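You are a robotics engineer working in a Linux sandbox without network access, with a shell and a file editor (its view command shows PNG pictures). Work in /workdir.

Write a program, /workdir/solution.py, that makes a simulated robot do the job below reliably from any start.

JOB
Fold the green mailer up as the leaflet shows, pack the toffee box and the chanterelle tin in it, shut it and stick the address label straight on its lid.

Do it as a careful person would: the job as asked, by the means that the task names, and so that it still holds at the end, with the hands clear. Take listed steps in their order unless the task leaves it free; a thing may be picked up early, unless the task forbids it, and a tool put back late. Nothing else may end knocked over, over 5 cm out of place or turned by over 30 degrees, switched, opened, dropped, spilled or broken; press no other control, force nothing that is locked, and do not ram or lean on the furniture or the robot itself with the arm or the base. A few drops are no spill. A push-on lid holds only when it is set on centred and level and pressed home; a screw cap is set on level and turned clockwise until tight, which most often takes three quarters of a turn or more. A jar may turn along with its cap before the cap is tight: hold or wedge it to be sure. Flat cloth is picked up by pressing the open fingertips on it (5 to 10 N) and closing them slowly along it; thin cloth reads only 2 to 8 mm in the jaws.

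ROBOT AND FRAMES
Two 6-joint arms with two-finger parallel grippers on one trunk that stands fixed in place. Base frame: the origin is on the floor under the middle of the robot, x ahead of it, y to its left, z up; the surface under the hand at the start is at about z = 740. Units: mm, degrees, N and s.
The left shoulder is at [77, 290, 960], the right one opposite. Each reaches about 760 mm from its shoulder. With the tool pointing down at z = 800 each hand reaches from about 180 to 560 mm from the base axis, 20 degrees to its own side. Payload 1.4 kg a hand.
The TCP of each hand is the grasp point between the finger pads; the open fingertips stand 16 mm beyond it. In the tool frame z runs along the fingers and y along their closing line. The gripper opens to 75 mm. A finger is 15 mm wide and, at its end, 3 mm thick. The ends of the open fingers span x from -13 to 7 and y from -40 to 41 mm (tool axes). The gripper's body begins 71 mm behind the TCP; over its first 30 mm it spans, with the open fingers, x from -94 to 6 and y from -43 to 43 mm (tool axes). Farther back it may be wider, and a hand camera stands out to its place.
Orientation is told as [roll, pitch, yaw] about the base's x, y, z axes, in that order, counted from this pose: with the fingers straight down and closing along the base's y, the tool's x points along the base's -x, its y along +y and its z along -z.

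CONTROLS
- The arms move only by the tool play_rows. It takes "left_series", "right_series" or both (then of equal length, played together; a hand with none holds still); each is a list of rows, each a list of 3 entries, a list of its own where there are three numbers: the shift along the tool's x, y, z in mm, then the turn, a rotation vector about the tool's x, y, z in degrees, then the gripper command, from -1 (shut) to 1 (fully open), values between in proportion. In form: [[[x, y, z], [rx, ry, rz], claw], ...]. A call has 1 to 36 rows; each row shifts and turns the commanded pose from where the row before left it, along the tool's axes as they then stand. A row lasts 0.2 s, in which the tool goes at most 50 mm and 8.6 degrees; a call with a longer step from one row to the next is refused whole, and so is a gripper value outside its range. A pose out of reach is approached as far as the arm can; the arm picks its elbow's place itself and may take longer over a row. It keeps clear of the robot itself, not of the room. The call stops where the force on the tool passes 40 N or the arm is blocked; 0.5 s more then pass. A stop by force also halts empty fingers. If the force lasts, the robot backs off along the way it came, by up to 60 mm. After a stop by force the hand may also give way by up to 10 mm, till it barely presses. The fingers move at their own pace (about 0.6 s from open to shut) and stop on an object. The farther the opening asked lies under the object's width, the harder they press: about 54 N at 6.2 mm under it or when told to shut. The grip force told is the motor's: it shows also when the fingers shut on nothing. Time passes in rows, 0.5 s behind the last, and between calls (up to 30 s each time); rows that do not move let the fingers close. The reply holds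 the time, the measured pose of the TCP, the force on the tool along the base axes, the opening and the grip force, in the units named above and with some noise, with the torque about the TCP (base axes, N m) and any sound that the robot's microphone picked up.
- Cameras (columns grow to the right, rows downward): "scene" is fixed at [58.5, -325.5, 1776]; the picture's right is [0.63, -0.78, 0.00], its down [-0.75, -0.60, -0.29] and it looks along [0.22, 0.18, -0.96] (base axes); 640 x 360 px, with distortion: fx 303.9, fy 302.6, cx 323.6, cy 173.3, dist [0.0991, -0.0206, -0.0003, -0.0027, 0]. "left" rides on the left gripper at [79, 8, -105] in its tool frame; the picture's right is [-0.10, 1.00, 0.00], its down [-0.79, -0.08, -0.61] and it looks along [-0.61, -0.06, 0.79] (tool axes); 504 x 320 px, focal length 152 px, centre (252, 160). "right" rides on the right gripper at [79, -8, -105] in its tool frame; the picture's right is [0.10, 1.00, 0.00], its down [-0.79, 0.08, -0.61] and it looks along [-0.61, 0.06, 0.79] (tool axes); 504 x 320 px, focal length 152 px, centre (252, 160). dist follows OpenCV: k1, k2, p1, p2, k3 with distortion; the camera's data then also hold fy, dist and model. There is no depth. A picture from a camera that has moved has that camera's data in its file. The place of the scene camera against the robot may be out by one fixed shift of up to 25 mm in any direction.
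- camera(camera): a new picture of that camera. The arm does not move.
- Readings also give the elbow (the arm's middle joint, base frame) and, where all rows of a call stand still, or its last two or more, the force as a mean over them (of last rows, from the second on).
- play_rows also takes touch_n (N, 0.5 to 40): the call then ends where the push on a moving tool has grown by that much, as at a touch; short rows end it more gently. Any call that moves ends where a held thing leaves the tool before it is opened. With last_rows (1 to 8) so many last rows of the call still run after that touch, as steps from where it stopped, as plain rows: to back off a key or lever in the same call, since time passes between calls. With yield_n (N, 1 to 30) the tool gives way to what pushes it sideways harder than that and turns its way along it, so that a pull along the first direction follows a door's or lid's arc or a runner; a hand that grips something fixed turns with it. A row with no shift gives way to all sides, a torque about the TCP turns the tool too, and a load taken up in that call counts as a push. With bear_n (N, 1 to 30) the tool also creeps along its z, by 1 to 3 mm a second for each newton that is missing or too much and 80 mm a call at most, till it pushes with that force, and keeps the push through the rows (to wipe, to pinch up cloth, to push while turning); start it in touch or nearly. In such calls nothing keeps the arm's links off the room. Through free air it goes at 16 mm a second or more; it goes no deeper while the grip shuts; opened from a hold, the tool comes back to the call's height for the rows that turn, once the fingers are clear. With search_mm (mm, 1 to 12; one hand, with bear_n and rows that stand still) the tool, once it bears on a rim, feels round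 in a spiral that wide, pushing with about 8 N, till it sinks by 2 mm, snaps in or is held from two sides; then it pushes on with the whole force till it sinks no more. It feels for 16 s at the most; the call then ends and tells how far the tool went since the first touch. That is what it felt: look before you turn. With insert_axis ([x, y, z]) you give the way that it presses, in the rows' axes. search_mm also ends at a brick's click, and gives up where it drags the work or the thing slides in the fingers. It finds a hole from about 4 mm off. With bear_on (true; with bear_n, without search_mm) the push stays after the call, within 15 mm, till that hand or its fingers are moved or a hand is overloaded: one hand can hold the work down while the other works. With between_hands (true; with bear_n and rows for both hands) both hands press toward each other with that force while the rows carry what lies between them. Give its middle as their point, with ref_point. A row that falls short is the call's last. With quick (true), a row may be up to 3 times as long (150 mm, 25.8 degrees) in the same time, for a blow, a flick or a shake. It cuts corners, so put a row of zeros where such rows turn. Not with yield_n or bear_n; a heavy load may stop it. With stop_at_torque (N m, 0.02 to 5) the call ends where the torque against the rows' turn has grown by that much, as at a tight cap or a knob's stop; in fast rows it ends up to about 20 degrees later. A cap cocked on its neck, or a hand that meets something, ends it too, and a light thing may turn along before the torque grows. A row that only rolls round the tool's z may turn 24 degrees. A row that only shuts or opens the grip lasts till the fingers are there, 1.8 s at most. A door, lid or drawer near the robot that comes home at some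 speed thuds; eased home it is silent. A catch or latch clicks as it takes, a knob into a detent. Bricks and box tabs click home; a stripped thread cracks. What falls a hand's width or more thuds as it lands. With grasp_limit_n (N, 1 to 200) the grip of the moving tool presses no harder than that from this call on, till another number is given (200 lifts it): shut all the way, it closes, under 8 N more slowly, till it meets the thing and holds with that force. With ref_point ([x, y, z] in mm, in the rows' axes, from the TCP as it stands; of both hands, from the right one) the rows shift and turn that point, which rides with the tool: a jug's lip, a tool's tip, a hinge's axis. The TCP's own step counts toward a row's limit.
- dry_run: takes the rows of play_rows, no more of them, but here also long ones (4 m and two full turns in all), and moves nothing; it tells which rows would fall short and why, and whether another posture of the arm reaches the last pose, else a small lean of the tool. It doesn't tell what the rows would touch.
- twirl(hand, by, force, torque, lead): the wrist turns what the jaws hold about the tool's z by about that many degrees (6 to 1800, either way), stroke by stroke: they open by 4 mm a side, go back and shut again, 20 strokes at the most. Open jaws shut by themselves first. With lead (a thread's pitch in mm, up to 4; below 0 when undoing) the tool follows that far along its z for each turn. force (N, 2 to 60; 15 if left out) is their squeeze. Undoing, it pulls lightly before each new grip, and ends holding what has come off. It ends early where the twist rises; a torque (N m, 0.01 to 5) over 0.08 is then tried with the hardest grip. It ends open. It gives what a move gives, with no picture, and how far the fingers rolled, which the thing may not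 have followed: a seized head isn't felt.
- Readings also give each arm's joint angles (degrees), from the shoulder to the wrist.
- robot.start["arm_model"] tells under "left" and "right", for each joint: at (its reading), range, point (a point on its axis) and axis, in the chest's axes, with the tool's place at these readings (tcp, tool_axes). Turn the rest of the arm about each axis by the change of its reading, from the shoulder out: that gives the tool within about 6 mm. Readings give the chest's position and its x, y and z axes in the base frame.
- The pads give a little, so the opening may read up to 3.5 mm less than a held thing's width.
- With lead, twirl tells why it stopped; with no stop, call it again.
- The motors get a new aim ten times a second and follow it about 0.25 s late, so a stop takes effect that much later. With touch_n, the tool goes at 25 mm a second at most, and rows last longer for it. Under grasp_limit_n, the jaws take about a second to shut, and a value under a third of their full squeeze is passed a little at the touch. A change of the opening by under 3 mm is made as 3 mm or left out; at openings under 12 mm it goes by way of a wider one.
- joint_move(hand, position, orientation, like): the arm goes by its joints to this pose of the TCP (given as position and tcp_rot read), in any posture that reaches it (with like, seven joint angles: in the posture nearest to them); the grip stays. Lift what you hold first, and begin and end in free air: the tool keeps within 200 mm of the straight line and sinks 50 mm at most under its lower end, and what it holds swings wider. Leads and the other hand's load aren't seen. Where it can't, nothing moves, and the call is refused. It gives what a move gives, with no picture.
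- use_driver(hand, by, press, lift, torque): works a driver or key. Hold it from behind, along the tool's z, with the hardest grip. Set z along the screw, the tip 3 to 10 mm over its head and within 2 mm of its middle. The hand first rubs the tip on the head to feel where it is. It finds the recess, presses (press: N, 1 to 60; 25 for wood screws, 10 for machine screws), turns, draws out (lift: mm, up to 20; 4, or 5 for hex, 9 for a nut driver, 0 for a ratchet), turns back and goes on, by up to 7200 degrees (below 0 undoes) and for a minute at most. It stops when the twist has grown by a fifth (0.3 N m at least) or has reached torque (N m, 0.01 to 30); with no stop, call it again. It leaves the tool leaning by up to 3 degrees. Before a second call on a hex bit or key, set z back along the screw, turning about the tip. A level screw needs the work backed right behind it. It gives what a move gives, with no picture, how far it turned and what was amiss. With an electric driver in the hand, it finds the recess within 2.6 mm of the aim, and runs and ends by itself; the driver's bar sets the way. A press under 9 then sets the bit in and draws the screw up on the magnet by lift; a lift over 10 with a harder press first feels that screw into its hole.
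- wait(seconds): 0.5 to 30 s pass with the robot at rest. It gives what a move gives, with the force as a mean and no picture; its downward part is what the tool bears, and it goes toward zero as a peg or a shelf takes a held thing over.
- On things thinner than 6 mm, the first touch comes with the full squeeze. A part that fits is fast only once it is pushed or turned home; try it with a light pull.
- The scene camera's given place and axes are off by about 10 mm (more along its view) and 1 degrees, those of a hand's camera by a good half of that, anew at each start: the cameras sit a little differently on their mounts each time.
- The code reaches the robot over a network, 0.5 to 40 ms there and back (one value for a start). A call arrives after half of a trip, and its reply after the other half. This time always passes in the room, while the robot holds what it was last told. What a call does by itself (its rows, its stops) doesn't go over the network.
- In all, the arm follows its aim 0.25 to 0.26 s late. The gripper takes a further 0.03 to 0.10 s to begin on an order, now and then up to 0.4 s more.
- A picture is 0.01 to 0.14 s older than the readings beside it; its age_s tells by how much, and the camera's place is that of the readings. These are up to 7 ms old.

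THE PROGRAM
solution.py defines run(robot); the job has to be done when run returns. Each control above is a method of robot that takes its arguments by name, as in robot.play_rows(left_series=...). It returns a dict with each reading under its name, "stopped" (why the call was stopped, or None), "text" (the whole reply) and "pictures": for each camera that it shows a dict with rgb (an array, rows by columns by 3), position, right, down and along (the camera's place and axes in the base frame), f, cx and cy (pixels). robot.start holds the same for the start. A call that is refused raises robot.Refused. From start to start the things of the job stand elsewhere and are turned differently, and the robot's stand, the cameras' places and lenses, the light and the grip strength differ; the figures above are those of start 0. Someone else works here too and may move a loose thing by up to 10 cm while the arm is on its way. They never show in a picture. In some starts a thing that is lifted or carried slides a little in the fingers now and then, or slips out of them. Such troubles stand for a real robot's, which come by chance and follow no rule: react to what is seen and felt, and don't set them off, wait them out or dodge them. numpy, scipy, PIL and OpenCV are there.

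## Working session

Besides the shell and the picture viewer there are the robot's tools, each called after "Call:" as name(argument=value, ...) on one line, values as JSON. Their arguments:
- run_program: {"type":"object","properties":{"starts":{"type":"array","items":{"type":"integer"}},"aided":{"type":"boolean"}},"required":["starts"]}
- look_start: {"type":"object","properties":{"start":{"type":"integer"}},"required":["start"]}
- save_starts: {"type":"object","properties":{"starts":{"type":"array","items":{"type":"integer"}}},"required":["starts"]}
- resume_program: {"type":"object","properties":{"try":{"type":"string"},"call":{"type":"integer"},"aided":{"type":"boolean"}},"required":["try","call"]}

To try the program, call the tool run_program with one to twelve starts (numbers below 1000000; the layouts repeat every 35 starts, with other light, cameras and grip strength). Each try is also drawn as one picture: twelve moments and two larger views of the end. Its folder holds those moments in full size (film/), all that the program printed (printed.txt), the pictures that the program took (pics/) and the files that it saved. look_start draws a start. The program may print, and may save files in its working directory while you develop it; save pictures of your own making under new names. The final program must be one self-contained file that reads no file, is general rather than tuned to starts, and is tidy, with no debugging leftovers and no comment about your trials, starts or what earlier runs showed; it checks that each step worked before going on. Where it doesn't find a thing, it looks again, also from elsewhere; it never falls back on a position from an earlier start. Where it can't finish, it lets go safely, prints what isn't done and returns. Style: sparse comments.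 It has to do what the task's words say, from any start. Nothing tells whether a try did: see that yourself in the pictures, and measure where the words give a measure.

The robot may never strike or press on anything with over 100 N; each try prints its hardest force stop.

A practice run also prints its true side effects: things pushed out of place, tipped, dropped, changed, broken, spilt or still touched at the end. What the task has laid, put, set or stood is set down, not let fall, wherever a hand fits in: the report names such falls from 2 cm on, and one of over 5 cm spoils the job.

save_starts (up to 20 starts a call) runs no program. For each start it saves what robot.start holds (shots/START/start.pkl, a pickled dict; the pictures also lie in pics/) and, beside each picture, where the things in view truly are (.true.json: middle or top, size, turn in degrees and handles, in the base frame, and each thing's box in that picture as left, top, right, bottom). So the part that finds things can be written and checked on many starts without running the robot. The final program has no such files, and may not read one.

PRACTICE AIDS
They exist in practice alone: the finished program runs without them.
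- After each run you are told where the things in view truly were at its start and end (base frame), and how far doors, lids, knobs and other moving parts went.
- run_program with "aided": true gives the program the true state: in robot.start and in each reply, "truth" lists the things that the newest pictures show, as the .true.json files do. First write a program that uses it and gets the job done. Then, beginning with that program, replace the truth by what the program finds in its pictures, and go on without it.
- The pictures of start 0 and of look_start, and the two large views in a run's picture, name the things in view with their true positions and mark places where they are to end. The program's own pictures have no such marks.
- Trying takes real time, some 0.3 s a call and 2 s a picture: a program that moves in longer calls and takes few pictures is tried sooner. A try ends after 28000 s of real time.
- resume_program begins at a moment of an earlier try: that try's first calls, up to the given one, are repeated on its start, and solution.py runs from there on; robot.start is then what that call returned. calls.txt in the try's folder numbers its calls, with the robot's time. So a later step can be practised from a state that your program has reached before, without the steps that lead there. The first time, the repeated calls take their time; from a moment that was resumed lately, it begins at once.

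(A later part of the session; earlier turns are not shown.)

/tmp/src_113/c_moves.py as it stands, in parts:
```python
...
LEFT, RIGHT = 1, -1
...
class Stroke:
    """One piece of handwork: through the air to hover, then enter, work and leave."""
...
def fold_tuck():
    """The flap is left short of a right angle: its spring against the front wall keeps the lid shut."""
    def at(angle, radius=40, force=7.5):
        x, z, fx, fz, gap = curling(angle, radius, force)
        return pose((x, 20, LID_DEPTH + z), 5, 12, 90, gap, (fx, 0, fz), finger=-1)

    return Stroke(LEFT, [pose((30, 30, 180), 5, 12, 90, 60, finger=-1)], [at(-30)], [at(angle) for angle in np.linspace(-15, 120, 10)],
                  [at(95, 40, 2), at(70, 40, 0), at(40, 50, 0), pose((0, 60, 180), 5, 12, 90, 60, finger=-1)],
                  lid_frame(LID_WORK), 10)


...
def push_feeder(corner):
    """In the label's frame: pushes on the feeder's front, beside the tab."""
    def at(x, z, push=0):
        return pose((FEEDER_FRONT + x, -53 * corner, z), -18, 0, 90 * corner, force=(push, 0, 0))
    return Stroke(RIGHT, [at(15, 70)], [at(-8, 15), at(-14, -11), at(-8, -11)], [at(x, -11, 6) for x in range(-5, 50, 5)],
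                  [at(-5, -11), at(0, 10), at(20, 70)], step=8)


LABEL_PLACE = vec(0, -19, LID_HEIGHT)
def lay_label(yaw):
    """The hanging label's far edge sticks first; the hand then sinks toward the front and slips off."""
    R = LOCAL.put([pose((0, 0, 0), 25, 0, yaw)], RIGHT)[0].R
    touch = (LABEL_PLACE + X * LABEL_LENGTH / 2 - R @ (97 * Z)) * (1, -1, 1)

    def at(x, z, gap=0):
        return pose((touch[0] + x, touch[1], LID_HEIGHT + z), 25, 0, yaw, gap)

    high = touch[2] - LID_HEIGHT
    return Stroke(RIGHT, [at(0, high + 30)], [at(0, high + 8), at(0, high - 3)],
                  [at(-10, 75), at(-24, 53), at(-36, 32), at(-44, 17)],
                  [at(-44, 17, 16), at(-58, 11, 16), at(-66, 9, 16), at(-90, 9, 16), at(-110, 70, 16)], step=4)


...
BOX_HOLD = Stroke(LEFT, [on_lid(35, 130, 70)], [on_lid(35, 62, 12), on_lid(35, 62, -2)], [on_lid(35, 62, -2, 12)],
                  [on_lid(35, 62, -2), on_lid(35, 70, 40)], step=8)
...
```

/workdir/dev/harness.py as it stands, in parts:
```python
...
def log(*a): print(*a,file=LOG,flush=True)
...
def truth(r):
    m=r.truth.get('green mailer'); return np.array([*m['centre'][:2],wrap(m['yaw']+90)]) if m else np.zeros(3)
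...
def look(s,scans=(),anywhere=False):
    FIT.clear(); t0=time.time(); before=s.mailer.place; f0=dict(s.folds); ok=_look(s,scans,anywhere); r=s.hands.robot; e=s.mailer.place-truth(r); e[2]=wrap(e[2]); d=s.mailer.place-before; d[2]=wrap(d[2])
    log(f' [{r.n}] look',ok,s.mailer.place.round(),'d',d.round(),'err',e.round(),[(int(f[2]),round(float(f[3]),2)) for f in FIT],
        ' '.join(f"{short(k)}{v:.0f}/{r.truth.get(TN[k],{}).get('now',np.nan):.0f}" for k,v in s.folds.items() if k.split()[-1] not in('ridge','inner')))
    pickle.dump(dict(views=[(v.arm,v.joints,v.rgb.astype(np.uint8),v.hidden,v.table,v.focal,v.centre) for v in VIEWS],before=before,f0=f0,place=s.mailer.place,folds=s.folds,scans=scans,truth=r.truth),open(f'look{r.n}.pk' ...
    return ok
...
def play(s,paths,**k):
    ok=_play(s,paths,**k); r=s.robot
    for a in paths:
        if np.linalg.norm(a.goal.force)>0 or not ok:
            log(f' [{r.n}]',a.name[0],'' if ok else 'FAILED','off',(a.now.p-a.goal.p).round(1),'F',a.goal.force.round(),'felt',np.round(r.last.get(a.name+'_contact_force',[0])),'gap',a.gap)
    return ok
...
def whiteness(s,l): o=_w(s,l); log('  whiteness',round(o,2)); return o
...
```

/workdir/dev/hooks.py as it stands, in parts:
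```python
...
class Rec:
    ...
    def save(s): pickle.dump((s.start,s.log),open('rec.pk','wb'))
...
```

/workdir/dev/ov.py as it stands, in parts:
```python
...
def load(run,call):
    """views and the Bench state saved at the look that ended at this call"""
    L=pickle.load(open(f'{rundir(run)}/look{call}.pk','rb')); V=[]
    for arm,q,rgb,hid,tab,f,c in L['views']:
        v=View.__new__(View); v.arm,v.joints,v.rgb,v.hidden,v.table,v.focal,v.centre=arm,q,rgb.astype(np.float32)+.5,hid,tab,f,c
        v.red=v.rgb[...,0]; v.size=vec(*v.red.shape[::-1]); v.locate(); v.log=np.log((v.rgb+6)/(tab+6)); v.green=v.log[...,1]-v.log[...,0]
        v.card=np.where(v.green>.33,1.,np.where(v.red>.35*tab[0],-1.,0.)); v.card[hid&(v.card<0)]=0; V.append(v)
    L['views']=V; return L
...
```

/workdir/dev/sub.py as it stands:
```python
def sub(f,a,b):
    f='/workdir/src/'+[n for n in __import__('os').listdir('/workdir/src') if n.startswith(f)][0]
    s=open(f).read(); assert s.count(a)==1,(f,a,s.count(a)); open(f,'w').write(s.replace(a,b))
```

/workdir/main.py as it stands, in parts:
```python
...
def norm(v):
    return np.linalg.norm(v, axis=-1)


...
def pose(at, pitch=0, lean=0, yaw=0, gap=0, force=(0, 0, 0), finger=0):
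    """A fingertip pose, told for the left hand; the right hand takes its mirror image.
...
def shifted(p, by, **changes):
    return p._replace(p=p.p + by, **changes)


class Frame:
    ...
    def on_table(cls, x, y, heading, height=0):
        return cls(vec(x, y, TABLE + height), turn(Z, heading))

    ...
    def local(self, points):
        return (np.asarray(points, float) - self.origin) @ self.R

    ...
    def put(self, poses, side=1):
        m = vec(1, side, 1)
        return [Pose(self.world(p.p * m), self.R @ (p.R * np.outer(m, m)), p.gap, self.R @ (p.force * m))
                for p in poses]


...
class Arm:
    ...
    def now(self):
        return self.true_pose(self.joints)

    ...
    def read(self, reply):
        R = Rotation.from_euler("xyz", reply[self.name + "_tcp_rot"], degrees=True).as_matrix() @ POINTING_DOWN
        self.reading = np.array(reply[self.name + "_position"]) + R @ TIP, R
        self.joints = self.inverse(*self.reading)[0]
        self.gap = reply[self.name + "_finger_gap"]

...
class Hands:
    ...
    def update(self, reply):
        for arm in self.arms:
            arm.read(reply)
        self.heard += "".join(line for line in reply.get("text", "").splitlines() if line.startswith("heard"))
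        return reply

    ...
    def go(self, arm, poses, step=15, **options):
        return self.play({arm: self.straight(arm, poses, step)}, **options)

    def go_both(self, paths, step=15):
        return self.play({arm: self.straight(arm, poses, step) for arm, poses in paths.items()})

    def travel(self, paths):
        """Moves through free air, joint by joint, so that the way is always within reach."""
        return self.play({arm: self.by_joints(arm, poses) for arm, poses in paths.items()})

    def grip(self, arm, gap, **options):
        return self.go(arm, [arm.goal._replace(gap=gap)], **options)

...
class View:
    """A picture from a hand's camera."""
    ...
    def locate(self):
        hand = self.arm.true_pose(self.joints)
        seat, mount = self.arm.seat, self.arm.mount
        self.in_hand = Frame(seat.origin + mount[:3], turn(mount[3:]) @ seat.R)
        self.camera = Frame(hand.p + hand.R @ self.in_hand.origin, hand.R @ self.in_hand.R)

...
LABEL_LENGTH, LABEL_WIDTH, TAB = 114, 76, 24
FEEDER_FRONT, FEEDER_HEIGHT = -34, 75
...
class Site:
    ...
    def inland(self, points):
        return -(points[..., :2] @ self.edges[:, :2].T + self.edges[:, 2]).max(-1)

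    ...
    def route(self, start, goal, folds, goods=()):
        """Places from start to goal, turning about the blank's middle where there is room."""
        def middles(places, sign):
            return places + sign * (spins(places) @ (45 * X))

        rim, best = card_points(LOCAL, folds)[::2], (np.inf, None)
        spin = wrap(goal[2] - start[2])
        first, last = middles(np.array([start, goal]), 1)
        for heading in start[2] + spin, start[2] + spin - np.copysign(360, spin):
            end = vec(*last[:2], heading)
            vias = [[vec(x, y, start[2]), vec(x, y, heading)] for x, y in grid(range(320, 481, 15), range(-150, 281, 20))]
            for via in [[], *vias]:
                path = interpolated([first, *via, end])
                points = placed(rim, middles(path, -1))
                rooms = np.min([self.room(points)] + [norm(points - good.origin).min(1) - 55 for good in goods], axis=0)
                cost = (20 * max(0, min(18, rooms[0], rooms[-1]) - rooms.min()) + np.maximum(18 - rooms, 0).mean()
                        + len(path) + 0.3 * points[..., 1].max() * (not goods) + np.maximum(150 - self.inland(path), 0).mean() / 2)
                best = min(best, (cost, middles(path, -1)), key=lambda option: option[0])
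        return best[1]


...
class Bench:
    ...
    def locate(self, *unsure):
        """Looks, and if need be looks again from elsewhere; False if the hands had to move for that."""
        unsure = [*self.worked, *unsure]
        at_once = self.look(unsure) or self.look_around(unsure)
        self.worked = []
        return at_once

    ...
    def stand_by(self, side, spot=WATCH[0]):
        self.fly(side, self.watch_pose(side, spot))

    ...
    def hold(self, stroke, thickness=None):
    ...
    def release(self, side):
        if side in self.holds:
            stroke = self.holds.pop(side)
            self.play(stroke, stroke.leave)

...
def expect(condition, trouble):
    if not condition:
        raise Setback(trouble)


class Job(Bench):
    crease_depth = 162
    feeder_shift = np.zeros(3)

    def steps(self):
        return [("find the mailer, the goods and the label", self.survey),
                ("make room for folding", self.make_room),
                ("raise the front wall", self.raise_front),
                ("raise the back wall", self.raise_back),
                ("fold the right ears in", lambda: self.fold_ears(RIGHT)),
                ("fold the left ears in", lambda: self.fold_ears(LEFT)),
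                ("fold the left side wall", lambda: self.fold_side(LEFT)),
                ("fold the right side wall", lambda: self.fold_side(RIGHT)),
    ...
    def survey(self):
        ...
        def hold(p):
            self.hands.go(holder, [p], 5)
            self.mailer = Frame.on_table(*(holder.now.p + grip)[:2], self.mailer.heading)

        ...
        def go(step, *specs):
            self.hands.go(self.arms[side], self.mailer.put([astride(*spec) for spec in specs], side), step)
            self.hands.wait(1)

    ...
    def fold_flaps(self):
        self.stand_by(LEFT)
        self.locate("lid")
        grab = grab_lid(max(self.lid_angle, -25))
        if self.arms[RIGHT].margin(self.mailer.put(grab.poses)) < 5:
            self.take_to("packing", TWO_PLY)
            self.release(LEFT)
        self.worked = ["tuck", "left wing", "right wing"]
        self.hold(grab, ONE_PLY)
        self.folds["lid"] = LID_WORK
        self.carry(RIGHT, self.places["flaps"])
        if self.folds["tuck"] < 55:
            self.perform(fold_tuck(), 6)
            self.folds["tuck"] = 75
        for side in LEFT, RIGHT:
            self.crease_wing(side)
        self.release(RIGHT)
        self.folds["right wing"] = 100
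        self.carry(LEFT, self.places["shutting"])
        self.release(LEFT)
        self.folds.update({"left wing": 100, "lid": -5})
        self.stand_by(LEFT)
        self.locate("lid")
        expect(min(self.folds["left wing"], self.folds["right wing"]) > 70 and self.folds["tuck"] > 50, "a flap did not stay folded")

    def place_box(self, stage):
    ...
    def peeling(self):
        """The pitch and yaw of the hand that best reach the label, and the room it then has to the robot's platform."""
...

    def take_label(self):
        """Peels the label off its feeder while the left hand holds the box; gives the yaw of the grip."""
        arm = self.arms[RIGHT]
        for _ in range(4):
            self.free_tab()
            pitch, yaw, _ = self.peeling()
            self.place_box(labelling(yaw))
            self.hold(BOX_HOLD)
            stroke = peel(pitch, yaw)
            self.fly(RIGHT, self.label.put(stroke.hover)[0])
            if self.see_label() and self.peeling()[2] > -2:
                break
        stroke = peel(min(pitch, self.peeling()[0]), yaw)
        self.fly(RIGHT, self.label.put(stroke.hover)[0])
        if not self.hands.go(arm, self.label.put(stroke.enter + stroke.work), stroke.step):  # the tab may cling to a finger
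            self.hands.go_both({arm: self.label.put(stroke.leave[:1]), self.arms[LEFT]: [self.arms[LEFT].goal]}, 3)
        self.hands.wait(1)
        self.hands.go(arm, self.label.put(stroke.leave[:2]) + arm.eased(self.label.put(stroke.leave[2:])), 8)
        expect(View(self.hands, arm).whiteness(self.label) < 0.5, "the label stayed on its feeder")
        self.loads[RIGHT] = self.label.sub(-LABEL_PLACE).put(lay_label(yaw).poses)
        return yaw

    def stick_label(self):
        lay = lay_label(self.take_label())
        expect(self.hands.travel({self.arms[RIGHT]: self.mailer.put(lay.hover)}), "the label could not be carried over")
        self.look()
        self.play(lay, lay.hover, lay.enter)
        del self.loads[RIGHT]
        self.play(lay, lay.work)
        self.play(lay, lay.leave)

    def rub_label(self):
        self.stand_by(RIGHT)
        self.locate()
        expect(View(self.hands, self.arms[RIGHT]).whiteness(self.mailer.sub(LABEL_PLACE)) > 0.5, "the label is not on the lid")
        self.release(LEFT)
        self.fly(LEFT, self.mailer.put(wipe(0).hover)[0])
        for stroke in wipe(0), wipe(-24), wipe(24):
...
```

View /tmp/v.png

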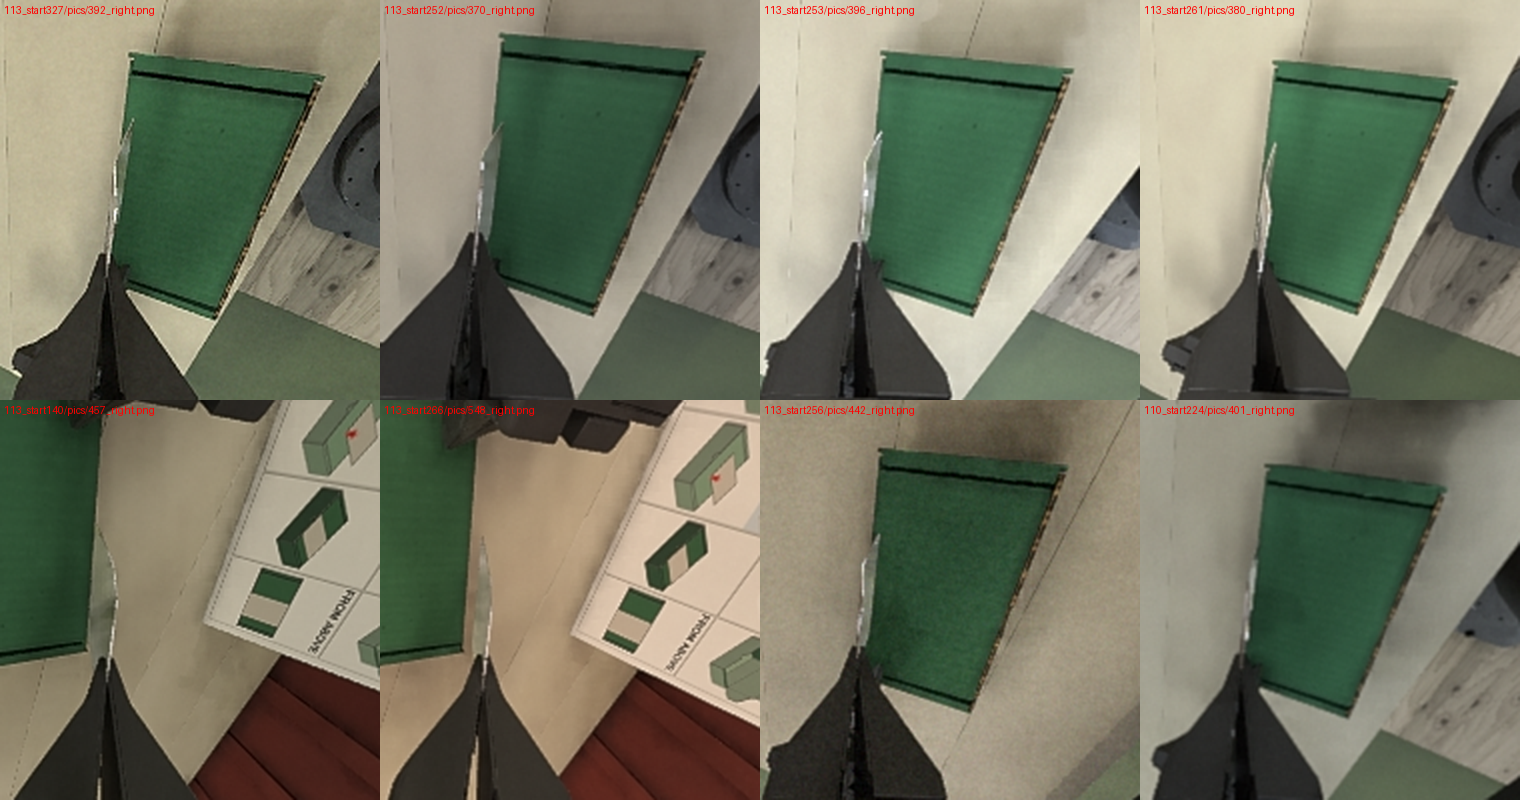

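```bash
cd /workdir; cat > /tmp/lf.py <<'E'
import sys; sys.path.insert(0,'/workdir')
import main; from main import *
exec(open('/workdir/dev/hooks.py').read())
for d in sorted(glob.glob('runs/*/step12.pk')):
    d=d[:-10]
    if int(d[5:8])<102: continue
    try: job,n2,tr=pickle.load(open(d+'/step12.pk','rb')); st,lg=pickle.load(open(d+'/rec.pk','rb'))
    except Exception: continue
    if len(lg)<n2: continue
    arm=job.hands.right; o=[]; T={}
    for name,kw,r in lg[:n2]: T.update({t['name']:t for t in r.get('truth',[])})
    for name,kw,r in lg[n2-3:n2]:
        arm.read(r); t=job.mailer.local(arm.now.p)-[0,0,64]
        o.append(f"{len(kw.get('right_series',[]))}:t{t[0]:.0f},{t[2]:.0f} R{np.round(r['right_contact_force']).astype(int)} L{np.round(r['left_contact_force']).astype(int)}")
    m=T['green mailer']; M=Frame.on_table(*m['centre'][:2],m['yaw']+90)
    print(d[9:],job.peeling()[:2],' | '.join(o[:2]),'x',M.local(T['address label']['centre'])[0].round())
E
python3 /tmp/lf.py
```

```text
start39 (25, 90) 11:t14,86 R[0 0 0] L[ 0  0 14] | 23:t-28,20 R[1 0 1] L[ 0  0 14] x 0.0
start41 (25, 90) 23:t-30,17 R[ 0 -1  0] L[0 1 2] | 3:t-28,17 R[-2 -3 -1] L[ 0 -1 14] x 21.0
start44 (25, -90) 11:t15,85 R[ 1 -1  1] L[-1  1 11] | 23:t-26,19 R[ 1 -1  1] L[ 0  0 12] x -2.0
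start59 (25, -90) 10:t13,81 R[2 0 1] L[-1 -1 12] | 23:t-25,17 R[2 0 0] L[-1  0 13] x -1.0
start62 (25, 90) 10:t15,84 R[-1  0  2] L[ 0  0 13] | 23:t-26,18 R[4 1 0] L[-1 -1 14] x 1.0
start107 (25, -90) 10:t15,87 R[0 0 2] L[ 0  0 13] | 23:t-26,19 R[0 0 2] L[-1 -1 13] x 1.0
start112 (25, 90) 10:t15,87 R[2 4 1] L[-1  0 13] | 23:t-28,18 R[0 0 1] L[-1  0 14] x -11.0
start113 (25, 90) 10:t15,83 R[0 1 1] L[-1  0 13] | 23:t-24,18 R[2 2 0] L[ 0  0 14] x 3.0
start115 (25, -90) 10:t15,84 R[0 0 1] L[ 0  0 12] | 23:t-28,18 R[0 1 2] L[ 0  0 13] x -5.0
start116 (20, 90) 10:t14,84 R[0 1 1] L[ 0  1 14] | 23:t-28,18 R[ 1 -1  1] L[-1  1 13] x 0.0
start118 (25, -90) 11:t15,83 R[1 0 2] L[ 0 -1 13] | 23:t-27,18 R[4 1 0] L[-1  0 12] x 2.0
start121 (25, 90) 10:t15,84 R[-1  0  0] L[-1  0 12] | 23:t-26,18 R[2 0 2] L[-2  1 14] x 0.0
start124 (25, -90) 11:t15,86 R[-1  0  1] L[ 0  0 14] | 23:t-25,20 R[2 1 2] L[-1 -1 14] x 6.0
start125 (25, 90) 10:t16,86 R[0 0 0] L[ 0  1 14] | 23:t-24,20 R[3 1 0] L[-1  0 13] x 5.0
start127 (25, -90) 10:t14,84 R[0 2 2] L[-1  0 15] | 23:t-29,18 R[ 1 -1  2] L[ 0 -1 16] x -5.0
start128 (25, 90) 10:t15,85 R[2 2 0] L[-1  1 13] | 22:t-26,19 R[1 0 1] L[ 0  0 13] x -1.0
start130 (25, 90) 11:t15,86 R[0 0 1] L[ 0  0 14] | 23:t-26,18 R[-2 -4  0] L[ 0  0 15] x 4.0
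start131 (25, -90) 10:t13,84 R[0 0 2] L[-1  0 12] | 23:t-27,17 R[0 0 1] L[ 0  0 12] x -0.0
start133 (25, 90) 10:t16,84 R[-2  0  1] L[ 0  1 11] | 23:t-24,17 R[ 3 -1  2] L[ 1 -1 12] x 3.0
start134 (25, 90) 11:t16,84 R[-3 -1  2] L[ 0  0 14] | 23:t-25,17 R[ 2 -1  2] L[-1  0 14] x -1.0
start135 (25, 90) 10:t15,84 R[ 0 -1  2] L[-2  0 14] | 23:t-27,17 R[2 0 2] L[-1  0 14] x -4.0
start137 (25, 90) 10:t15,87 R[0 0 1] L[-1  0 15] | 22:t-25,20 R[1 0 0] L[ 0 -1 14] x 0.0
start138 (25, -90) 11:t14,84 R[0 1 2] L[-1 -1 15] | 23:t-27,17 R[ 1 -1  1] L[-1  0 13] x 2.0
start141 (15, 90) 10:t14,84 R[1 0 0] L[-1  1 15] | 23:t-24,19 R[ 1 -1  1] L[-1  1 15] x 3.0
start161 (15, 90) 10:t15,85 R[1 1 1] L[-1  1 14] | 23:t-27,17 R[2 0 2] L[-1  0 14] x -5.0
```

```bash
cd /workdir; for f in runs/099*/log.txt runs/10[0-9]*/log.txt; do awk -v f=$f '/^== /{s=$2} /stopped|short by/{print substr(f,6,13), "step",s, substr($0,1,150)}' $f; done | sed 's/; the commanded pose.*//; s/stopped in //' | awk '!/left the tool/ || $3>=12' | cut -c1-170 | head -40
```

```text
099_start38/l step 7   > 191 ['row 29 (right hand): the force on the tool passed its limit at 44 N (the readings are from after the stop)
100_start50/l step 6   > 216 ['row 8 (left hand): the force on the tool passed its limit at 43 N (the readings are from after the stop)
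100_start69/l step 2   > 51 ['row 36 (left hand): the force on the tool passed its limit at 40 N (the readings are from after the stop)
100_start69/l step 6   > 204 ['row 5 (left hand): the force on the tool passed its limit at 42 N (the readings are from after the stop)
101_start66/l step 6   > 185 ['row 5 (left hand): the force on the tool passed its limit at 42 N (the readings are from after the stop)
102_start41/l step 12   > 343 ['row 23 (right hand): the held thing left the tool
102_start46/l step 3   > 131 ["left hand out of reach, approached as far as the arm can: row 3 (row 3: the arm would meet the robot's body; short by 8.0 mm and 0.0 degree
102_start46/l step 3 !! [131] Setback: the left hand was stopped.
102_start46/l step 3   > 158 ["left hand out of reach, approached as far as the arm can: row 3 (row 3: the arm would meet the robot's body; short by 9.0 mm and 0.0 degree
102_start46/l step 3 !! [158] Setback: the left hand was stopped.
102_start46/l step 3   > 185 ["left hand out of reach, approached as far as the arm can: row 3 (row 3: the arm would meet the robot's body; short by 5.0 mm and 0.0 degree
102_start46/l step 3 !! [185] Setback: the left hand was stopped.
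102_start56/l step 6   > 209 ['row 9 (left hand): the force on the tool passed its limit at 42 N (the readings are from after the stop)
102_start59/l step 7   > 196 ['row 1 (right hand): the force on the tool passed its limit at 41 N (the readings are from after the stop)
102_start64/l step 2   > 42 ['row 6 (right hand): the arm was blocked (hand on something outside)
103_start105/ step 12   > 352 ['row 20 (right hand): the force on the tool passed its limit at 45 N (the readings are from after the stop)
103_start105/ step 12 !! [352] Setback: the right hand was stopped.
103_start105/ step 12   > 367 ['row 20 (right hand): the force on the tool passed its limit at 54 N (the readings are from after the stop)
103_start105/ step 12 !! [367] Setback: the right hand was stopped.
103_start105/ step 12   > 382 ['row 20 (right hand): the force on the tool passed its limit at 56 N (the readings are from after the stop)
103_start105/ step 12 !! [382] Setback: the right hand was stopped.
103_start106/ step 12   > 321 ["right hand out of reach, approached as far as the arm can: row 8 (row 8: the arm would meet the robot's body; short by 5.0 mm and 0.0 degr
103_start106/ step 12 !! [321] Setback: the right hand was stopped.
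103_start106/ step 12   > 336 ["right hand out of reach, approached as far as the arm can: row 8 (row 8: the arm would meet the robot's body; short by 5.0 mm and 0.0 degr
103_start106/ step 12 !! [336] Setback: the right hand was stopped.
103_start106/ step 12   > 351 ["right hand out of reach, approached as far as the arm can: row 8 (row 8: the arm would meet the robot's body; short by 5.0 mm and 0.0 degr
103_start106/ step 12 !! [351] Setback: the right hand was stopped.
103_start126/ step 3   > 135 ['row 1 (right hand): the force on the tool passed its limit at 40 N (the readings are from after the stop)
103_start126/ step 3 !! [135] Setback: the left hand was stopped.
103_start126/ step 12   > 408 ["right hand out of reach, approached as far as the arm can: row 8 (row 8: the arm would meet the robot's body; short by 4.0 mm and 0.0 degr
103_start126/ step 12 !! [408] Setback: the right hand was stopped.
103_start126/ step 12   > 423 ["right hand out of reach, approached as far as the arm can: row 7 (row 7: the arm would meet the robot's body; short by 3.0 mm and 0.0 degr
103_start126/ step 12 !! [423] Setback: the right hand was stopped.
103_start126/ step 12   > 438 ["right hand out of reach, approached as far as the arm can: row 8 (row 8: the arm would meet the robot's body; short by 5.0 mm and 0.0 degr
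103_start126/ step 12 !! [438] Setback: the right hand was stopped.
106_start105/ step    > 62 ['right hand out of reach, approached as far as the arm can: row 16 (row 16: joint 6 at its end (1 is at the shoulder); short by 28.0 mm and 1.
106_start105/ step    > 64 ['right hand out of reach, approached as far as the arm can: row 3 (row 3: joint 6 at its end (1 is at the shoulder); short by 6.0 mm and 1.0 d
106_start106/ step    > 30 ["right hand out of reach, approached as far as the arm can: row 10 (row 10: the arm would meet the robot's body; short by 3.0 mm and 0.0 degre
106_start126/ step    > 28 ["right hand out of reach, approached as far as the arm can: row 30 (row 30: the arm would meet the robot's body; short by 4.0 mm and 4.0 degre
107_start106/ step    > 60 ["right hand out of reach, approached as far as the arm can: row 28 (row 28: the arm would meet the robot's body; short by 5.0 mm and 0.0 degre
```

```bash
cd /workdir; python3 - <<'E'
exec(open('/tmp/sub.py').read())
sub('c','''    """In the label's frame: pushes on the feeder's front, beside the tab."""
    def at(x, z, push=0):
        return pose((FEEDER_FRONT + x, -53 * corner, z), -18, 0, 90 * corner, force=(push, 0, 0))
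    return Stroke(RIGHT, [at(15, 70)], [at(-8, 15), at(-14, -11), at(-8, -11)], [at(x, -11, 6) for x in range(-5, 50, 5)],
                  [at(-5, -11), at(0, 10), at(20, 70)], step=8)
''','''    """In the label's frame: pushes on the feeder's front beside the tab, and gives way to the tab as it swings round."""
    def at(x, z, out=0, push=0):
        return pose((FEEDER_FRONT + x, -(53 + out) * corner, z), -18, 0, 90 * corner, force=(push, 0, 0))
    return Stroke(RIGHT, [at(15, 70)], [at(-8, 15), at(-14, -11), at(-8, -11)],
                  [at(x, -11, np.clip(0.4 * x, 0, 10), 6) for x in range(-5, 50, 5)],
                  [at(2, -11, 20), at(4, 10, 20), at(20, 70, 10)], step=8)
''')
sub('c','touch = (LABEL_PLACE + X * LABEL_LENGTH / 2 - R @ (97 * Z))','touch = (LABEL_PLACE + X * (LABEL_LENGTH / 2 - 3) - R @ (97 * Z))')
sub('f','''    feeder_shift = np.zeros(3)
''','''    feeder_shift = np.zeros(3)
    laying = None  # the stroke by which the label has been brought to the lid
''')
sub('f','''    def take_label(self):
''','''    def lead_label(self, stroke, poses):
        """A label that clings to a finger cannot be left behind, so after a stop the hand goes on with the next pose."""
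        arm, holder = self.arms[RIGHT], self.arms[LEFT]
        if not self.hands.go(arm, poses, stroke.step):
            self.hands.go(holder, [holder.goal], 3)
            self.hands.go(arm, poses[np.argmin(norm([p.p - arm.now.p for p in poses[:-1]])) + 1:], stroke.step)

    def take_label(self):
''')
sub('f','''        if not self.hands.go(arm, self.label.put(stroke.enter + stroke.work), stroke.step):  # the tab may cling to a finger
            self.hands.go_both({arm: self.label.put(stroke.leave[:1]), self.arms[LEFT]: [self.arms[LEFT].goal]}, 3)
''','''        self.lead_label(stroke, self.label.put(stroke.enter + stroke.work))
''')
sub('f','''    def stick_label(self):
        lay = lay_label(self.take_label())
        expect(self.hands.travel({self.arms[RIGHT]: self.mailer.put(lay.hover)}), "the label could not be carried over")
        self.look()
        self.play(lay, lay.hover, lay.enter)
        del self.loads[RIGHT]
        self.play(lay, lay.work)
        self.play(lay, lay.leave)

    def rub_label(self):
        self.stand_by(RIGHT)
        self.locate()
        expect(View(self.hands, self.arms[RIGHT]).whiteness(self.mailer.sub(LABEL_PLACE)) > 0.5, "the label is not on the lid")
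        self.release(LEFT)
''','''    def labelled(self):
        self.stand_by(RIGHT)
        self.locate()
        return View(self.hands, self.arms[RIGHT]).whiteness(self.mailer.sub(LABEL_PLACE)) > 0.5

    def stick_label(self):
        arm = self.arms[RIGHT]
        if self.laying:
            if self.labelled():
                return
            self.hands.grip(arm, 0)  # the label may have stayed on a finger
            self.hands.go(arm, [shifted(arm.goal, 40 * Z)])
            self.hold(BOX_HOLD)
        lay = self.laying or lay_label(self.take_label())
        expect(self.hands.travel({arm: self.mailer.put(lay.hover)}), "the label could not be carried over")
        self.look()
        self.play(lay, lay.hover, lay.enter)
        self.laying = lay
        self.loads.pop(RIGHT, None)
        for poses in lay.work, lay.leave:
            self.lead_label(lay, self.mailer.put(poses))
        expect(self.labelled(), "the label is not on the lid")

    def rub_label(self):
        self.release(LEFT)
''')
sub('f','''        expect(min(self.folds["left wing"], self.folds["right wing"]) > 70 and self.folds["tuck"] > 50, "a flap did not stay folded")
''','''        wings = min(self.folds["left wing"], self.folds["right wing"])
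        expect(wings > 70 and self.folds["tuck"] > 50, "a flap did not stay folded")
''')
sub('c','''    return Stroke(LEFT, [pose((30, 30, 180), 5, 12, 90, 60, finger=-1)], [at(-30)], [at(angle) for angle in np.linspace(-15, 120, 10)],
''','''    return Stroke(LEFT, [pose((30, 30, 180), 5, 12, 90, 60, finger=-1)], [at(-30)],
                  [at(angle) for angle in np.linspace(-15, 120, 10)],
''')
sub('d','''                        + len(path) + 0.3 * points[..., 1].max() * (not goods) + np.maximum(150 - self.inland(path), 0).mean() / 2)
''','''                        + len(path) + 0.3 * points[..., 1].max() * (not goods)
                        + np.maximum(150 - self.inland(path), 0).mean() / 2)
''')
E
python3 dev/build.py; sed -n '/^class Stroke/,/^$/p;/^Stroke/,/^$/p' src/c_moves.py | head -20; grep -n "linspace(-15, 120" -A2 src/c_moves.py
cat > solution.py <<'E'
exec(open('/workdir/dev/harness.py').read())
def run(robot):
    try: run2(robot)
    except Setback as e: print(e)
def run2(robot):
    r=Rec(robot); job=Job(r); RR[0]=r
    job.survey(); arm=job.arms[RIGHT]; H=job.hands
    def tr(w):
        t=r.truth.get('label feeder'); l=r.truth['address label']
        if t: F=Frame.on_table(*t['centre'][:2],t['yaw']+90,75); log(w,'feeder',t['centre'],t['yaw'],'label',F.local(l['centre']).round(),l['yaw']-t['yaw'],l['foot_top_z'],arm.gap)
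    job.place_box=lambda s:0; job.hold=lambda s:0
    sl=job.see_label
    def see(): o=sl(); tr('  '); return o
    job.see_label=see
    try:
        job.take_label(); tr('taken')
    finally:
        tr('end'); r.save()
E
```

```text
class Stroke:
    """One piece of handwork: through the air to hover, then enter, work and leave."""

193:                  [at(angle) for angle in np.linspace(-15, 120, 10)],
194-                  [at(95, 40, 2), at(70, 40, 0), at(40, 50, 0), pose((0, 60, 180), 5, 12, 90, 60, finger=-1)],
195-                  lid_frame(LID_WORK), 10)
```

Call:
run_program(starts=[246,106,161,140], aided=true)

```text
start 246: the program ran to its end; ended at 176 s after 113 calls; force stops 0; side effects: parcel label is still touched; picture: runs/114_start246/film.png
truly, at the start (base frame, mm): green mailer middle [400.0, 17.0, 741.0], turned 14.0 degrees; toffee box middle [461.0, 317.0, 749.0], turned -91.0 degrees; green mailer inside top [399.0, 21.0, 743.0], turned 14.0 degrees; chanterelle tin middle [305.0, 362.0, 749.0], turned -100.0 degrees; address label middle [240.0, -363.0, 815.0], turned -107.0 degrees; green mailer left front ear middle [309.0, -93.0, 741.0], turned to -0.0 degrees (shut 90.0, open 0.0); green mailer tuck flap middle [339.0, 264.0, 741.0], turned to -0.0 degrees (shut 90.0, open 0.0); green mailer lid middle [359.0, 185.0, 741.0], turned to -0.0 degrees (shut 90.0, open 0.0); green mailer left outer wall middle [280.0, -12.0, 741.0], turned to -0.0 degrees (shut 90.0, open 0.0); green mailer left wall top middle [247.0, -20.0, 741.0], turned to 0.0 degrees (shut 90.0, open 0.0); green mailer front wall middle [421.0, -67.0, 741.0], turned to 0.0 degrees (shut 90.0, open 0.0); green mailer left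 lid wing middle [257.0, 160.0, 741.0], turned to 0.0 degrees (shut 90.0, open 0.0); green mailer left inner wall middle [215.0, -28.0, 741.0], turned to 0.0 degrees (shut 90.0, open 0.0); green mailer back wall middle [379.0, 102.0, 741.0], turned to -0.0 degrees (shut 90.0, open 0.0); green mailer right lid wing middle [460.0, 211.0, 741.0], turned to 0.0 degrees (shut 90.0, open 0.0); green mailer left back ear middle [268.0, 73.0, 741.0], turned to 0.0 degrees (shut 90.0, open 0.0)
truly, at the end (base frame, mm): green mailer middle [400.0, 17.0, 741.0], turned 14.0 degrees; toffee box middle [461.0, 317.0, 749.0], turned -91.0 degrees; green mailer inside top [399.0, 21.0, 743.0], turned 14.0 degrees; chanterelle tin middle [305.0, 362.0, 749.0], turned -100.0 degrees; address label middle [281.0, -387.0, 913.0], turned -89.0 degrees; green mailer lid middle [359.0, 185.0, 741.0], turned to -0.0 degrees (shut 90.0, open 0.0); green mailer left lid wing middle [257.0, 160.0, 741.0], turned to 0.0 degrees (shut 90.0, open 0.0); green mailer back wall middle [379.0, 102.0, 741.0], turned to -0.0 degrees (shut 90.0, open 0.0); green mailer tuck flap middle [339.0, 264.0, 741.0], turned to -0.0 degrees (shut 90.0, open 0.0); label feeder middle [297.0, -386.0, 777.0], turned -89.0 degrees; green mailer left back ear middle [268.0, 73.0, 741.0], turned to 0.0 degrees (shut 90.0, open 0.0); green mailer right lid wing middle [460.0, 211.0, 741.0], turned to 0.0 degrees (shut 90.0, open 0.0); green mailer right back ear middle [491.0, 128.0, 741.0], turned to 0.0 degrees (shut 90.0, open 0.0); green mailer left outer wall middle [280.0, -12.0, 741.0], turned to -0.0 degrees (shut 90.0, open 0.0); flower wreath middle [360.0, -573.0, 818.0], turned -90.0 degrees; green mailer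 left wall top middle [247.0, -20.0, 741.0], turned to 0.0 degrees (shut 90.0, open 0.0)
truly, parts that move: green mailer left front ear turns from 90 (shut) to 0 (open) degrees: -0 at the start, -0 to -0 on the way, -0 at the end; green mailer tuck flap turns from 90 (shut) to 0 (open) degrees: -0 at the start, -0 to -0 on the way, -0 at the end; green mailer lid turns from 90 (shut) to 0 (open) degrees: -0 at the start, -0 to -0 on the way, -0 at the end; green mailer left outer wall turns from 90 (shut) to 0 (open) degrees: -0 at the start, -0 to -0 on the way, -0 at the end; green mailer left wall top turns from 90 (shut) to 0 (open) degrees: 0 at the start, 0 to 0 on the way, 0 at the end; green mailer front wall turns from 90 (shut) to 0 (open) degrees: 0 at the start, 0 to 0 on the way, 0 at the end; green mailer left lid wing turns from 90 (shut) to 0 (open) degrees: 0 at the start, 0 to 0 on the way, 0 at the end; green mailer left inner wall turns from 90 (shut) to 0 (open) degrees: 0 at the start, 0 to 0 on the way, 0 at the end

start 106: the program ran to its end; ended at 180 s after 114 calls; force stops 0; side effects: parcel label is still touched; picture: runs/114_start106/film.png
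truly, at the start (base frame, mm): green mailer middle [400.0, 17.0, 741.0], turned 14.0 degrees; toffee box middle [461.0, 317.0, 749.0], turned -91.0 degrees; green mailer inside top [399.0, 21.0, 743.0], turned 14.0 degrees; chanterelle tin middle [305.0, 362.0, 749.0], turned -100.0 degrees; address label middle [240.0, -363.0, 815.0], turned -107.0 degrees; green mailer tuck flap middle [339.0, 264.0, 741.0], turned to -0.0 degrees (shut 90.0, open 0.0); green mailer lid middle [359.0, 185.0, 741.0], turned to -0.0 degrees (shut 90.0, open 0.0); green mailer left lid wing middle [257.0, 160.0, 741.0], turned to 0.0 degrees (shut 90.0, open 0.0); green mailer right lid wing middle [460.0, 211.0, 741.0], turned to 0.0 degrees (shut 90.0, open 0.0); green mailer back wall middle [379.0, 102.0, 741.0], turned to -0.0 degrees (shut 90.0, open 0.0); green mailer left front ear middle [309.0, -93.0, 741.0], turned to -0.0 degrees (shut 90.0, open 0.0); green mailer left wall top middle [247.0, -20.0, 741.0], turned to 0.0 degrees (shut 90.0, open 0.0); green mailer left outer wall middle [280.0, -12.0, 741.0], turned to -0.0 degrees (shut 90.0, open 0.0); green mailer left inner wall middle [215.0, -28.0, 741.0], turned to 0.0 degrees (shut 90.0, open 0.0); green mailer left back ear middle [268.0, 73.0, 741.0], turned to 0.0 degrees (shut 90.0, open 0.0); green mailer right back ear middle [491.0, 128.0, 741.0], turned to 0.0 degrees (shut 90.0, open 0.0)
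truly, at the end (base frame, mm): green mailer middle [400.0, 17.0, 741.0], turned 14.0 degrees; toffee box middle [461.0, 317.0, 749.0], turned -91.0 degrees; green mailer inside top [399.0, 21.0, 743.0], turned 14.0 degrees; chanterelle tin middle [305.0, 362.0, 749.0], turned -100.0 degrees; address label middle [277.0, -389.0, 922.0], turned -88.0 degrees; green mailer lid middle [359.0, 185.0, 741.0], turned to -0.0 degrees (shut 90.0, open 0.0); green mailer left lid wing middle [257.0, 160.0, 741.0], turned to 0.0 degrees (shut 90.0, open 0.0); green mailer tuck flap middle [339.0, 264.0, 741.0], turned to -0.0 degrees (shut 90.0, open 0.0); green mailer back wall middle [379.0, 102.0, 741.0], turned to -0.0 degrees (shut 90.0, open 0.0); label feeder middle [295.0, -387.0, 777.0], turned -88.0 degrees; green mailer left back ear middle [268.0, 73.0, 741.0], turned to 0.0 degrees (shut 90.0, open 0.0); green mailer right lid wing middle [460.0, 211.0, 741.0], turned to 0.0 degrees (shut 90.0, open 0.0); green mailer right back ear middle [491.0, 128.0, 741.0], turned to 0.0 degrees (shut 90.0, open 0.0); green mailer left outer wall middle [280.0, -12.0, 741.0], turned to -0.0 degrees (shut 90.0, open 0.0); green mailer left wall top middle [247.0, -20.0, 741.0], turned to 0.0 degrees (shut 90.0, open 0.0); green mailer right outer wall middle [521.0, 47.0, 741.0], turned to -0.0 degrees (shut 90.0, open 0.0)
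truly, parts that move: green mailer tuck flap turns from 90 (shut) to 0 (open) degrees: -0 at the start, -0 to -0 on the way, -0 at the end; green mailer lid turns from 90 (shut) to 0 (open) degrees: -0 at the start, -0 to -0 on the way, -0 at the end; green mailer left lid wing turns from 90 (shut) to 0 (open) degrees: 0 at the start, 0 to 0 on the way, 0 at the end; green mailer right lid wing turns from 90 (shut) to 0 (open) degrees: 0 at the start, 0 to 0 on the way, 0 at the end; green mailer back wall turns from 90 (shut) to 0 (open) degrees: -0 at the start, -0 to -0 on the way, -0 at the end; green mailer left front ear turns from 90 (shut) to 0 (open) degrees: -0 at the start, -0 to -0 on the way, -0 at the end; green mailer left wall top turns from 90 (shut) to 0 (open) degrees: 0 at the start, 0 to 0 on the way, 0 at the end; green mailer left outer wall turns from 90 (shut) to 0 (open) degrees: -0 at the start, -0 to -0 on the way, -0 at the end

start 161: the program ran to its end; ended at 229 s after 140 calls; force stops 0; side effects: parcel label is still touched; picture: runs/114_start161/film.png
truly, at the start (base frame, mm): green mailer middle [396.0, 48.0, 741.0], turned 93.0 degrees; toffee box middle [487.0, 345.0, 749.0], turned 156.0 degrees; green mailer inside top [392.0, 48.0, 743.0], turned 93.0 degrees; chanterelle tin middle [318.0, 368.0, 749.0], turned 52.0 degrees; address label middle [234.0, -234.0, 815.0], turned -96.0 degrees; green mailer left lid wing middle [228.0, -66.0, 741.0], turned to 0.0 degrees (shut 90.0, open 0.0); green mailer left back ear middle [316.0, -71.0, 741.0], turned to 0.0 degrees (shut 90.0, open 0.0); green mailer right inner wall middle [385.0, 239.0, 741.0], turned to 0.0 degrees (shut 90.0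, open 0.0); green mailer back wall middle [308.0, 43.0, 741.0], turned to -0.0 degrees (shut 90.0, open 0.0); green mailer lid middle [223.0, 39.0, 741.0], turned to -0.0 degrees (shut 90.0, open 0.0); label feeder middle [260.0, -237.0, 777.0], turned -96.0 degrees; green mailer right wall top middle [387.0, 206.0, 741.0], turned to 0.0 degrees (shut 90.0, open 0.0); green mailer left outer wall middle [402.0, -76.0, 741.0], turned to -0.0 degrees (shut 90.0, open 0.0); green mailer left wall top middle [404.0, -110.0, 741.0], turned to 0.0 degrees (shut 90.0, open 0.0); green mailer left inner wall middle [406.0, -143.0, 741.0], turned to 0.0 degrees (shut 90.0, open 0.0); green mailer right outer wall middle [389.0, 172.0, 741.0], turned to -0.0 degrees (shut 90.0, open 0.0)
truly, at the end (base frame, mm): green mailer middle [396.0, 48.0, 741.0], turned 93.0 degrees; toffee box middle [487.0, 345.0, 749.0], turned 156.0 degrees; green mailer inside top [392.0, 48.0, 743.0], turned 93.0 degrees; chanterelle tin middle [318.0, 368.0, 749.0], turned 52.0 degrees; address label middle [282.0, -245.0, 908.0], turned -91.0 degrees; green mailer right back ear middle [304.0, 158.0, 741.0], turned to 0.0 degrees (shut 90.0, open 0.0); green mailer right outer wall middle [389.0, 172.0, 741.0], turned to -0.0 degrees (shut 90.0, open 0.0); green mailer right wall top middle [387.0, 206.0, 741.0], turned to 0.0 degrees (shut 90.0, open 0.0); green mailer right inner wall middle [385.0, 239.0, 741.0], turned to 0.0 degrees (shut 90.0, open 0.0); label feeder middle [299.0, -242.0, 777.0], turned -91.0 degrees; green mailer right lid wing middle [217.0, 143.0, 741.0], turned to 0.0 degrees (shut 90.0, open 0.0); green mailer back wall middle [308.0, 43.0, 741.0], turned to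 -0.0 degrees (shut 90.0, open 0.0); green mailer right front ear middle [475.0, 167.0, 741.0], turned to -0.0 degrees (shut 90.0, open 0.0); green mailer lid middle [223.0, 39.0, 741.0], turned to -0.0 degrees (shut 90.0, open 0.0); green mailer front wall middle [482.0, 53.0, 741.0], turned to 0.0 degrees (shut 90.0, open 0.0); green mailer left inner wall middle [406.0, -143.0, 741.0], turned to 0.0 degrees (shut 90.0, open 0.0)
truly, parts that move: green mailer left lid wing turns from 90 (shut) to 0 (open) degrees: 0 at the start, 0 to 0 on the way, 0 at the end; green mailer left back ear turns from 90 (shut) to 0 (open) degrees: 0 at the start, 0 to 0 on the way, 0 at the end; green mailer right inner wall turns from 90 (shut) to 0 (open) degrees: 0 at the start, 0 to 0 on the way, 0 at the end; green mailer back wall turns from 90 (shut) to 0 (open) degrees: -0 at the start, -0 to -0 on the way, -0 at the end; green mailer lid turns from 90 (shut) to 0 (open) degrees: -0 at the start, -0 to -0 on the way, -0 at the end; green mailer right wall top turns from 90 (shut) to 0 (open) degrees: 0 at the start, 0 to 0 on the way, 0 at the end; green mailer left outer wall turns from 90 (shut) to 0 (open) degrees: -0 at the start, -0 to -0 on the way, -0 at the end; green mailer left wall top turns from 90 (shut) to 0 (open) degrees: 0 at the start, 0 to 0 on the way, 0 at the end

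start 140: the program ran to its end; ended at 142 s after 79 calls; force stops 0; side effects: parcel label is still touched; picture: runs/114_start140/film.png
truly, at the start (base frame, mm): green mailer middle [315.0, -50.0, 741.0], turned -88.0 degrees; toffee box middle [475.0, 174.0, 749.0], turned -153.0 degrees; green mailer inside top [319.0, -50.0, 743.0], turned -88.0 degrees; chanterelle tin middle [362.0, 327.0, 749.0], turned 1.0 degrees; address label middle [268.0, -418.0, 815.0], turned -113.0 degrees; green mailer right outer wall middle [319.0, -174.0, 741.0], turned to -0.0 degrees (shut 90.0, open 0.0); green mailer right wall top middle [320.0, -208.0, 741.0], turned to 0.0 degrees (shut 90.0, open 0.0); green mailer right front ear middle [233.0, -168.0, 741.0], turned to -0.0 degrees (shut 90.0, open 0.0); green mailer right inner wall middle [321.0, -241.0, 741.0], turned to 0.0 degrees (shut 90.0, open 0.0); green mailer left front ear middle [225.0, 62.0, 741.0], turned to -0.0 degrees (shut 90.0, open 0.0); green mailer left wall top middle [309.0, 108.0, 741.0], turned to 0.0 degrees (shut 90.0, open 0.0); green mailer left inner wall middle [308.0, 141.0, 741.0], turned to 0.0 degrees (shut 90.0, open 0.0); green mailer right back ear middle [404.0, -162.0, 741.0], turned to 0.0 degrees (shut 90.0, open 0.0); green mailer left outer wall middle [310.0, 74.0, 741.0], turned to -0.0 degrees (shut 90.0, open 0.0); green mailer front wall middle [228.0, -53.0, 741.0], turned to 0.0 degrees (shut 90.0, open 0.0); green mailer back wall middle [402.0, -47.0, 741.0], turned to -0.0 degrees (shut 90.0, open 0.0)
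truly, at the end (base frame, mm): green mailer middle [315.0, -50.0, 741.0], turned -88.0 degrees; toffee box middle [475.0, 174.0, 749.0], turned -153.0 degrees; green mailer inside top [319.0, -50.0, 743.0], turned -88.0 degrees; chanterelle tin middle [362.0, 327.0, 749.0], turned 1.0 degrees; address label middle [281.0, -431.0, 914.0], turned -104.0 degrees; green mailer left inner wall middle [308.0, 141.0, 741.0], turned to 0.0 degrees (shut 90.0, open 0.0); green mailer left wall top middle [309.0, 108.0, 741.0], turned to 0.0 degrees (shut 90.0, open 0.0); label feeder middle [300.0, -438.0, 777.0], turned -105.0 degrees; green mailer left outer wall middle [310.0, 74.0, 741.0], turned to -0.0 degrees (shut 90.0, open 0.0); green mailer left back ear middle [396.0, 68.0, 741.0], turned to 0.0 degrees (shut 90.0, open 0.0); green mailer left front ear middle [225.0, 62.0, 741.0], turned to -0.0 degrees (shut 90.0, open 0.0); flower wreath middle [360.0, -573.0, 818.0], turned -90.0 degrees; green mailer left lid wing middle [484.0, 60.0, 741.0], turned to 0.0 degrees (shut 90.0, open 0.0); green mailer back wall middle [402.0, -47.0, 741.0], turned to -0.0 degrees (shut 90.0, open 0.0); green mailer front wall middle [228.0, -53.0, 741.0], turned to 0.0 degrees (shut 90.0, open 0.0); green mailer right inner wall middle [321.0, -241.0, 741.0], turned to 0.0 degrees (shut 90.0, open 0.0)
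truly, parts that move: green mailer right outer wall turns from 90 (shut) to 0 (open) degrees: -0 at the start, -0 to -0 on the way, -0 at the end; green mailer right wall top turns from 90 (shut) to 0 (open) degrees: 0 at the start, 0 to 0 on the way, 0 at the end; green mailer right front ear turns from 90 (shut) to 0 (open) degrees: -0 at the start, -0 to -0 on the way, -0 at the end; green mailer right inner wall turns from 90 (shut) to 0 (open) degrees: 0 at the start, 0 to 0 on the way, 0 at the end; green mailer left front ear turns from 90 (shut) to 0 (open) degrees: -0 at the start, -0 to -0 on the way, -0 at the end; green mailer left wall top turns from 90 (shut) to 0 (open) degrees: 0 at the start, 0 to 0 on the way, 0 at the end; green mailer left inner wall turns from 90 (shut) to 0 (open) degrees: 0 at the start, 0 to 0 on the way, 0 at the end; green mailer right back ear turns from 90 (shut) to 0 (open) degrees: 0 at the start, 0 to 0 on the way, 0 at the end
```

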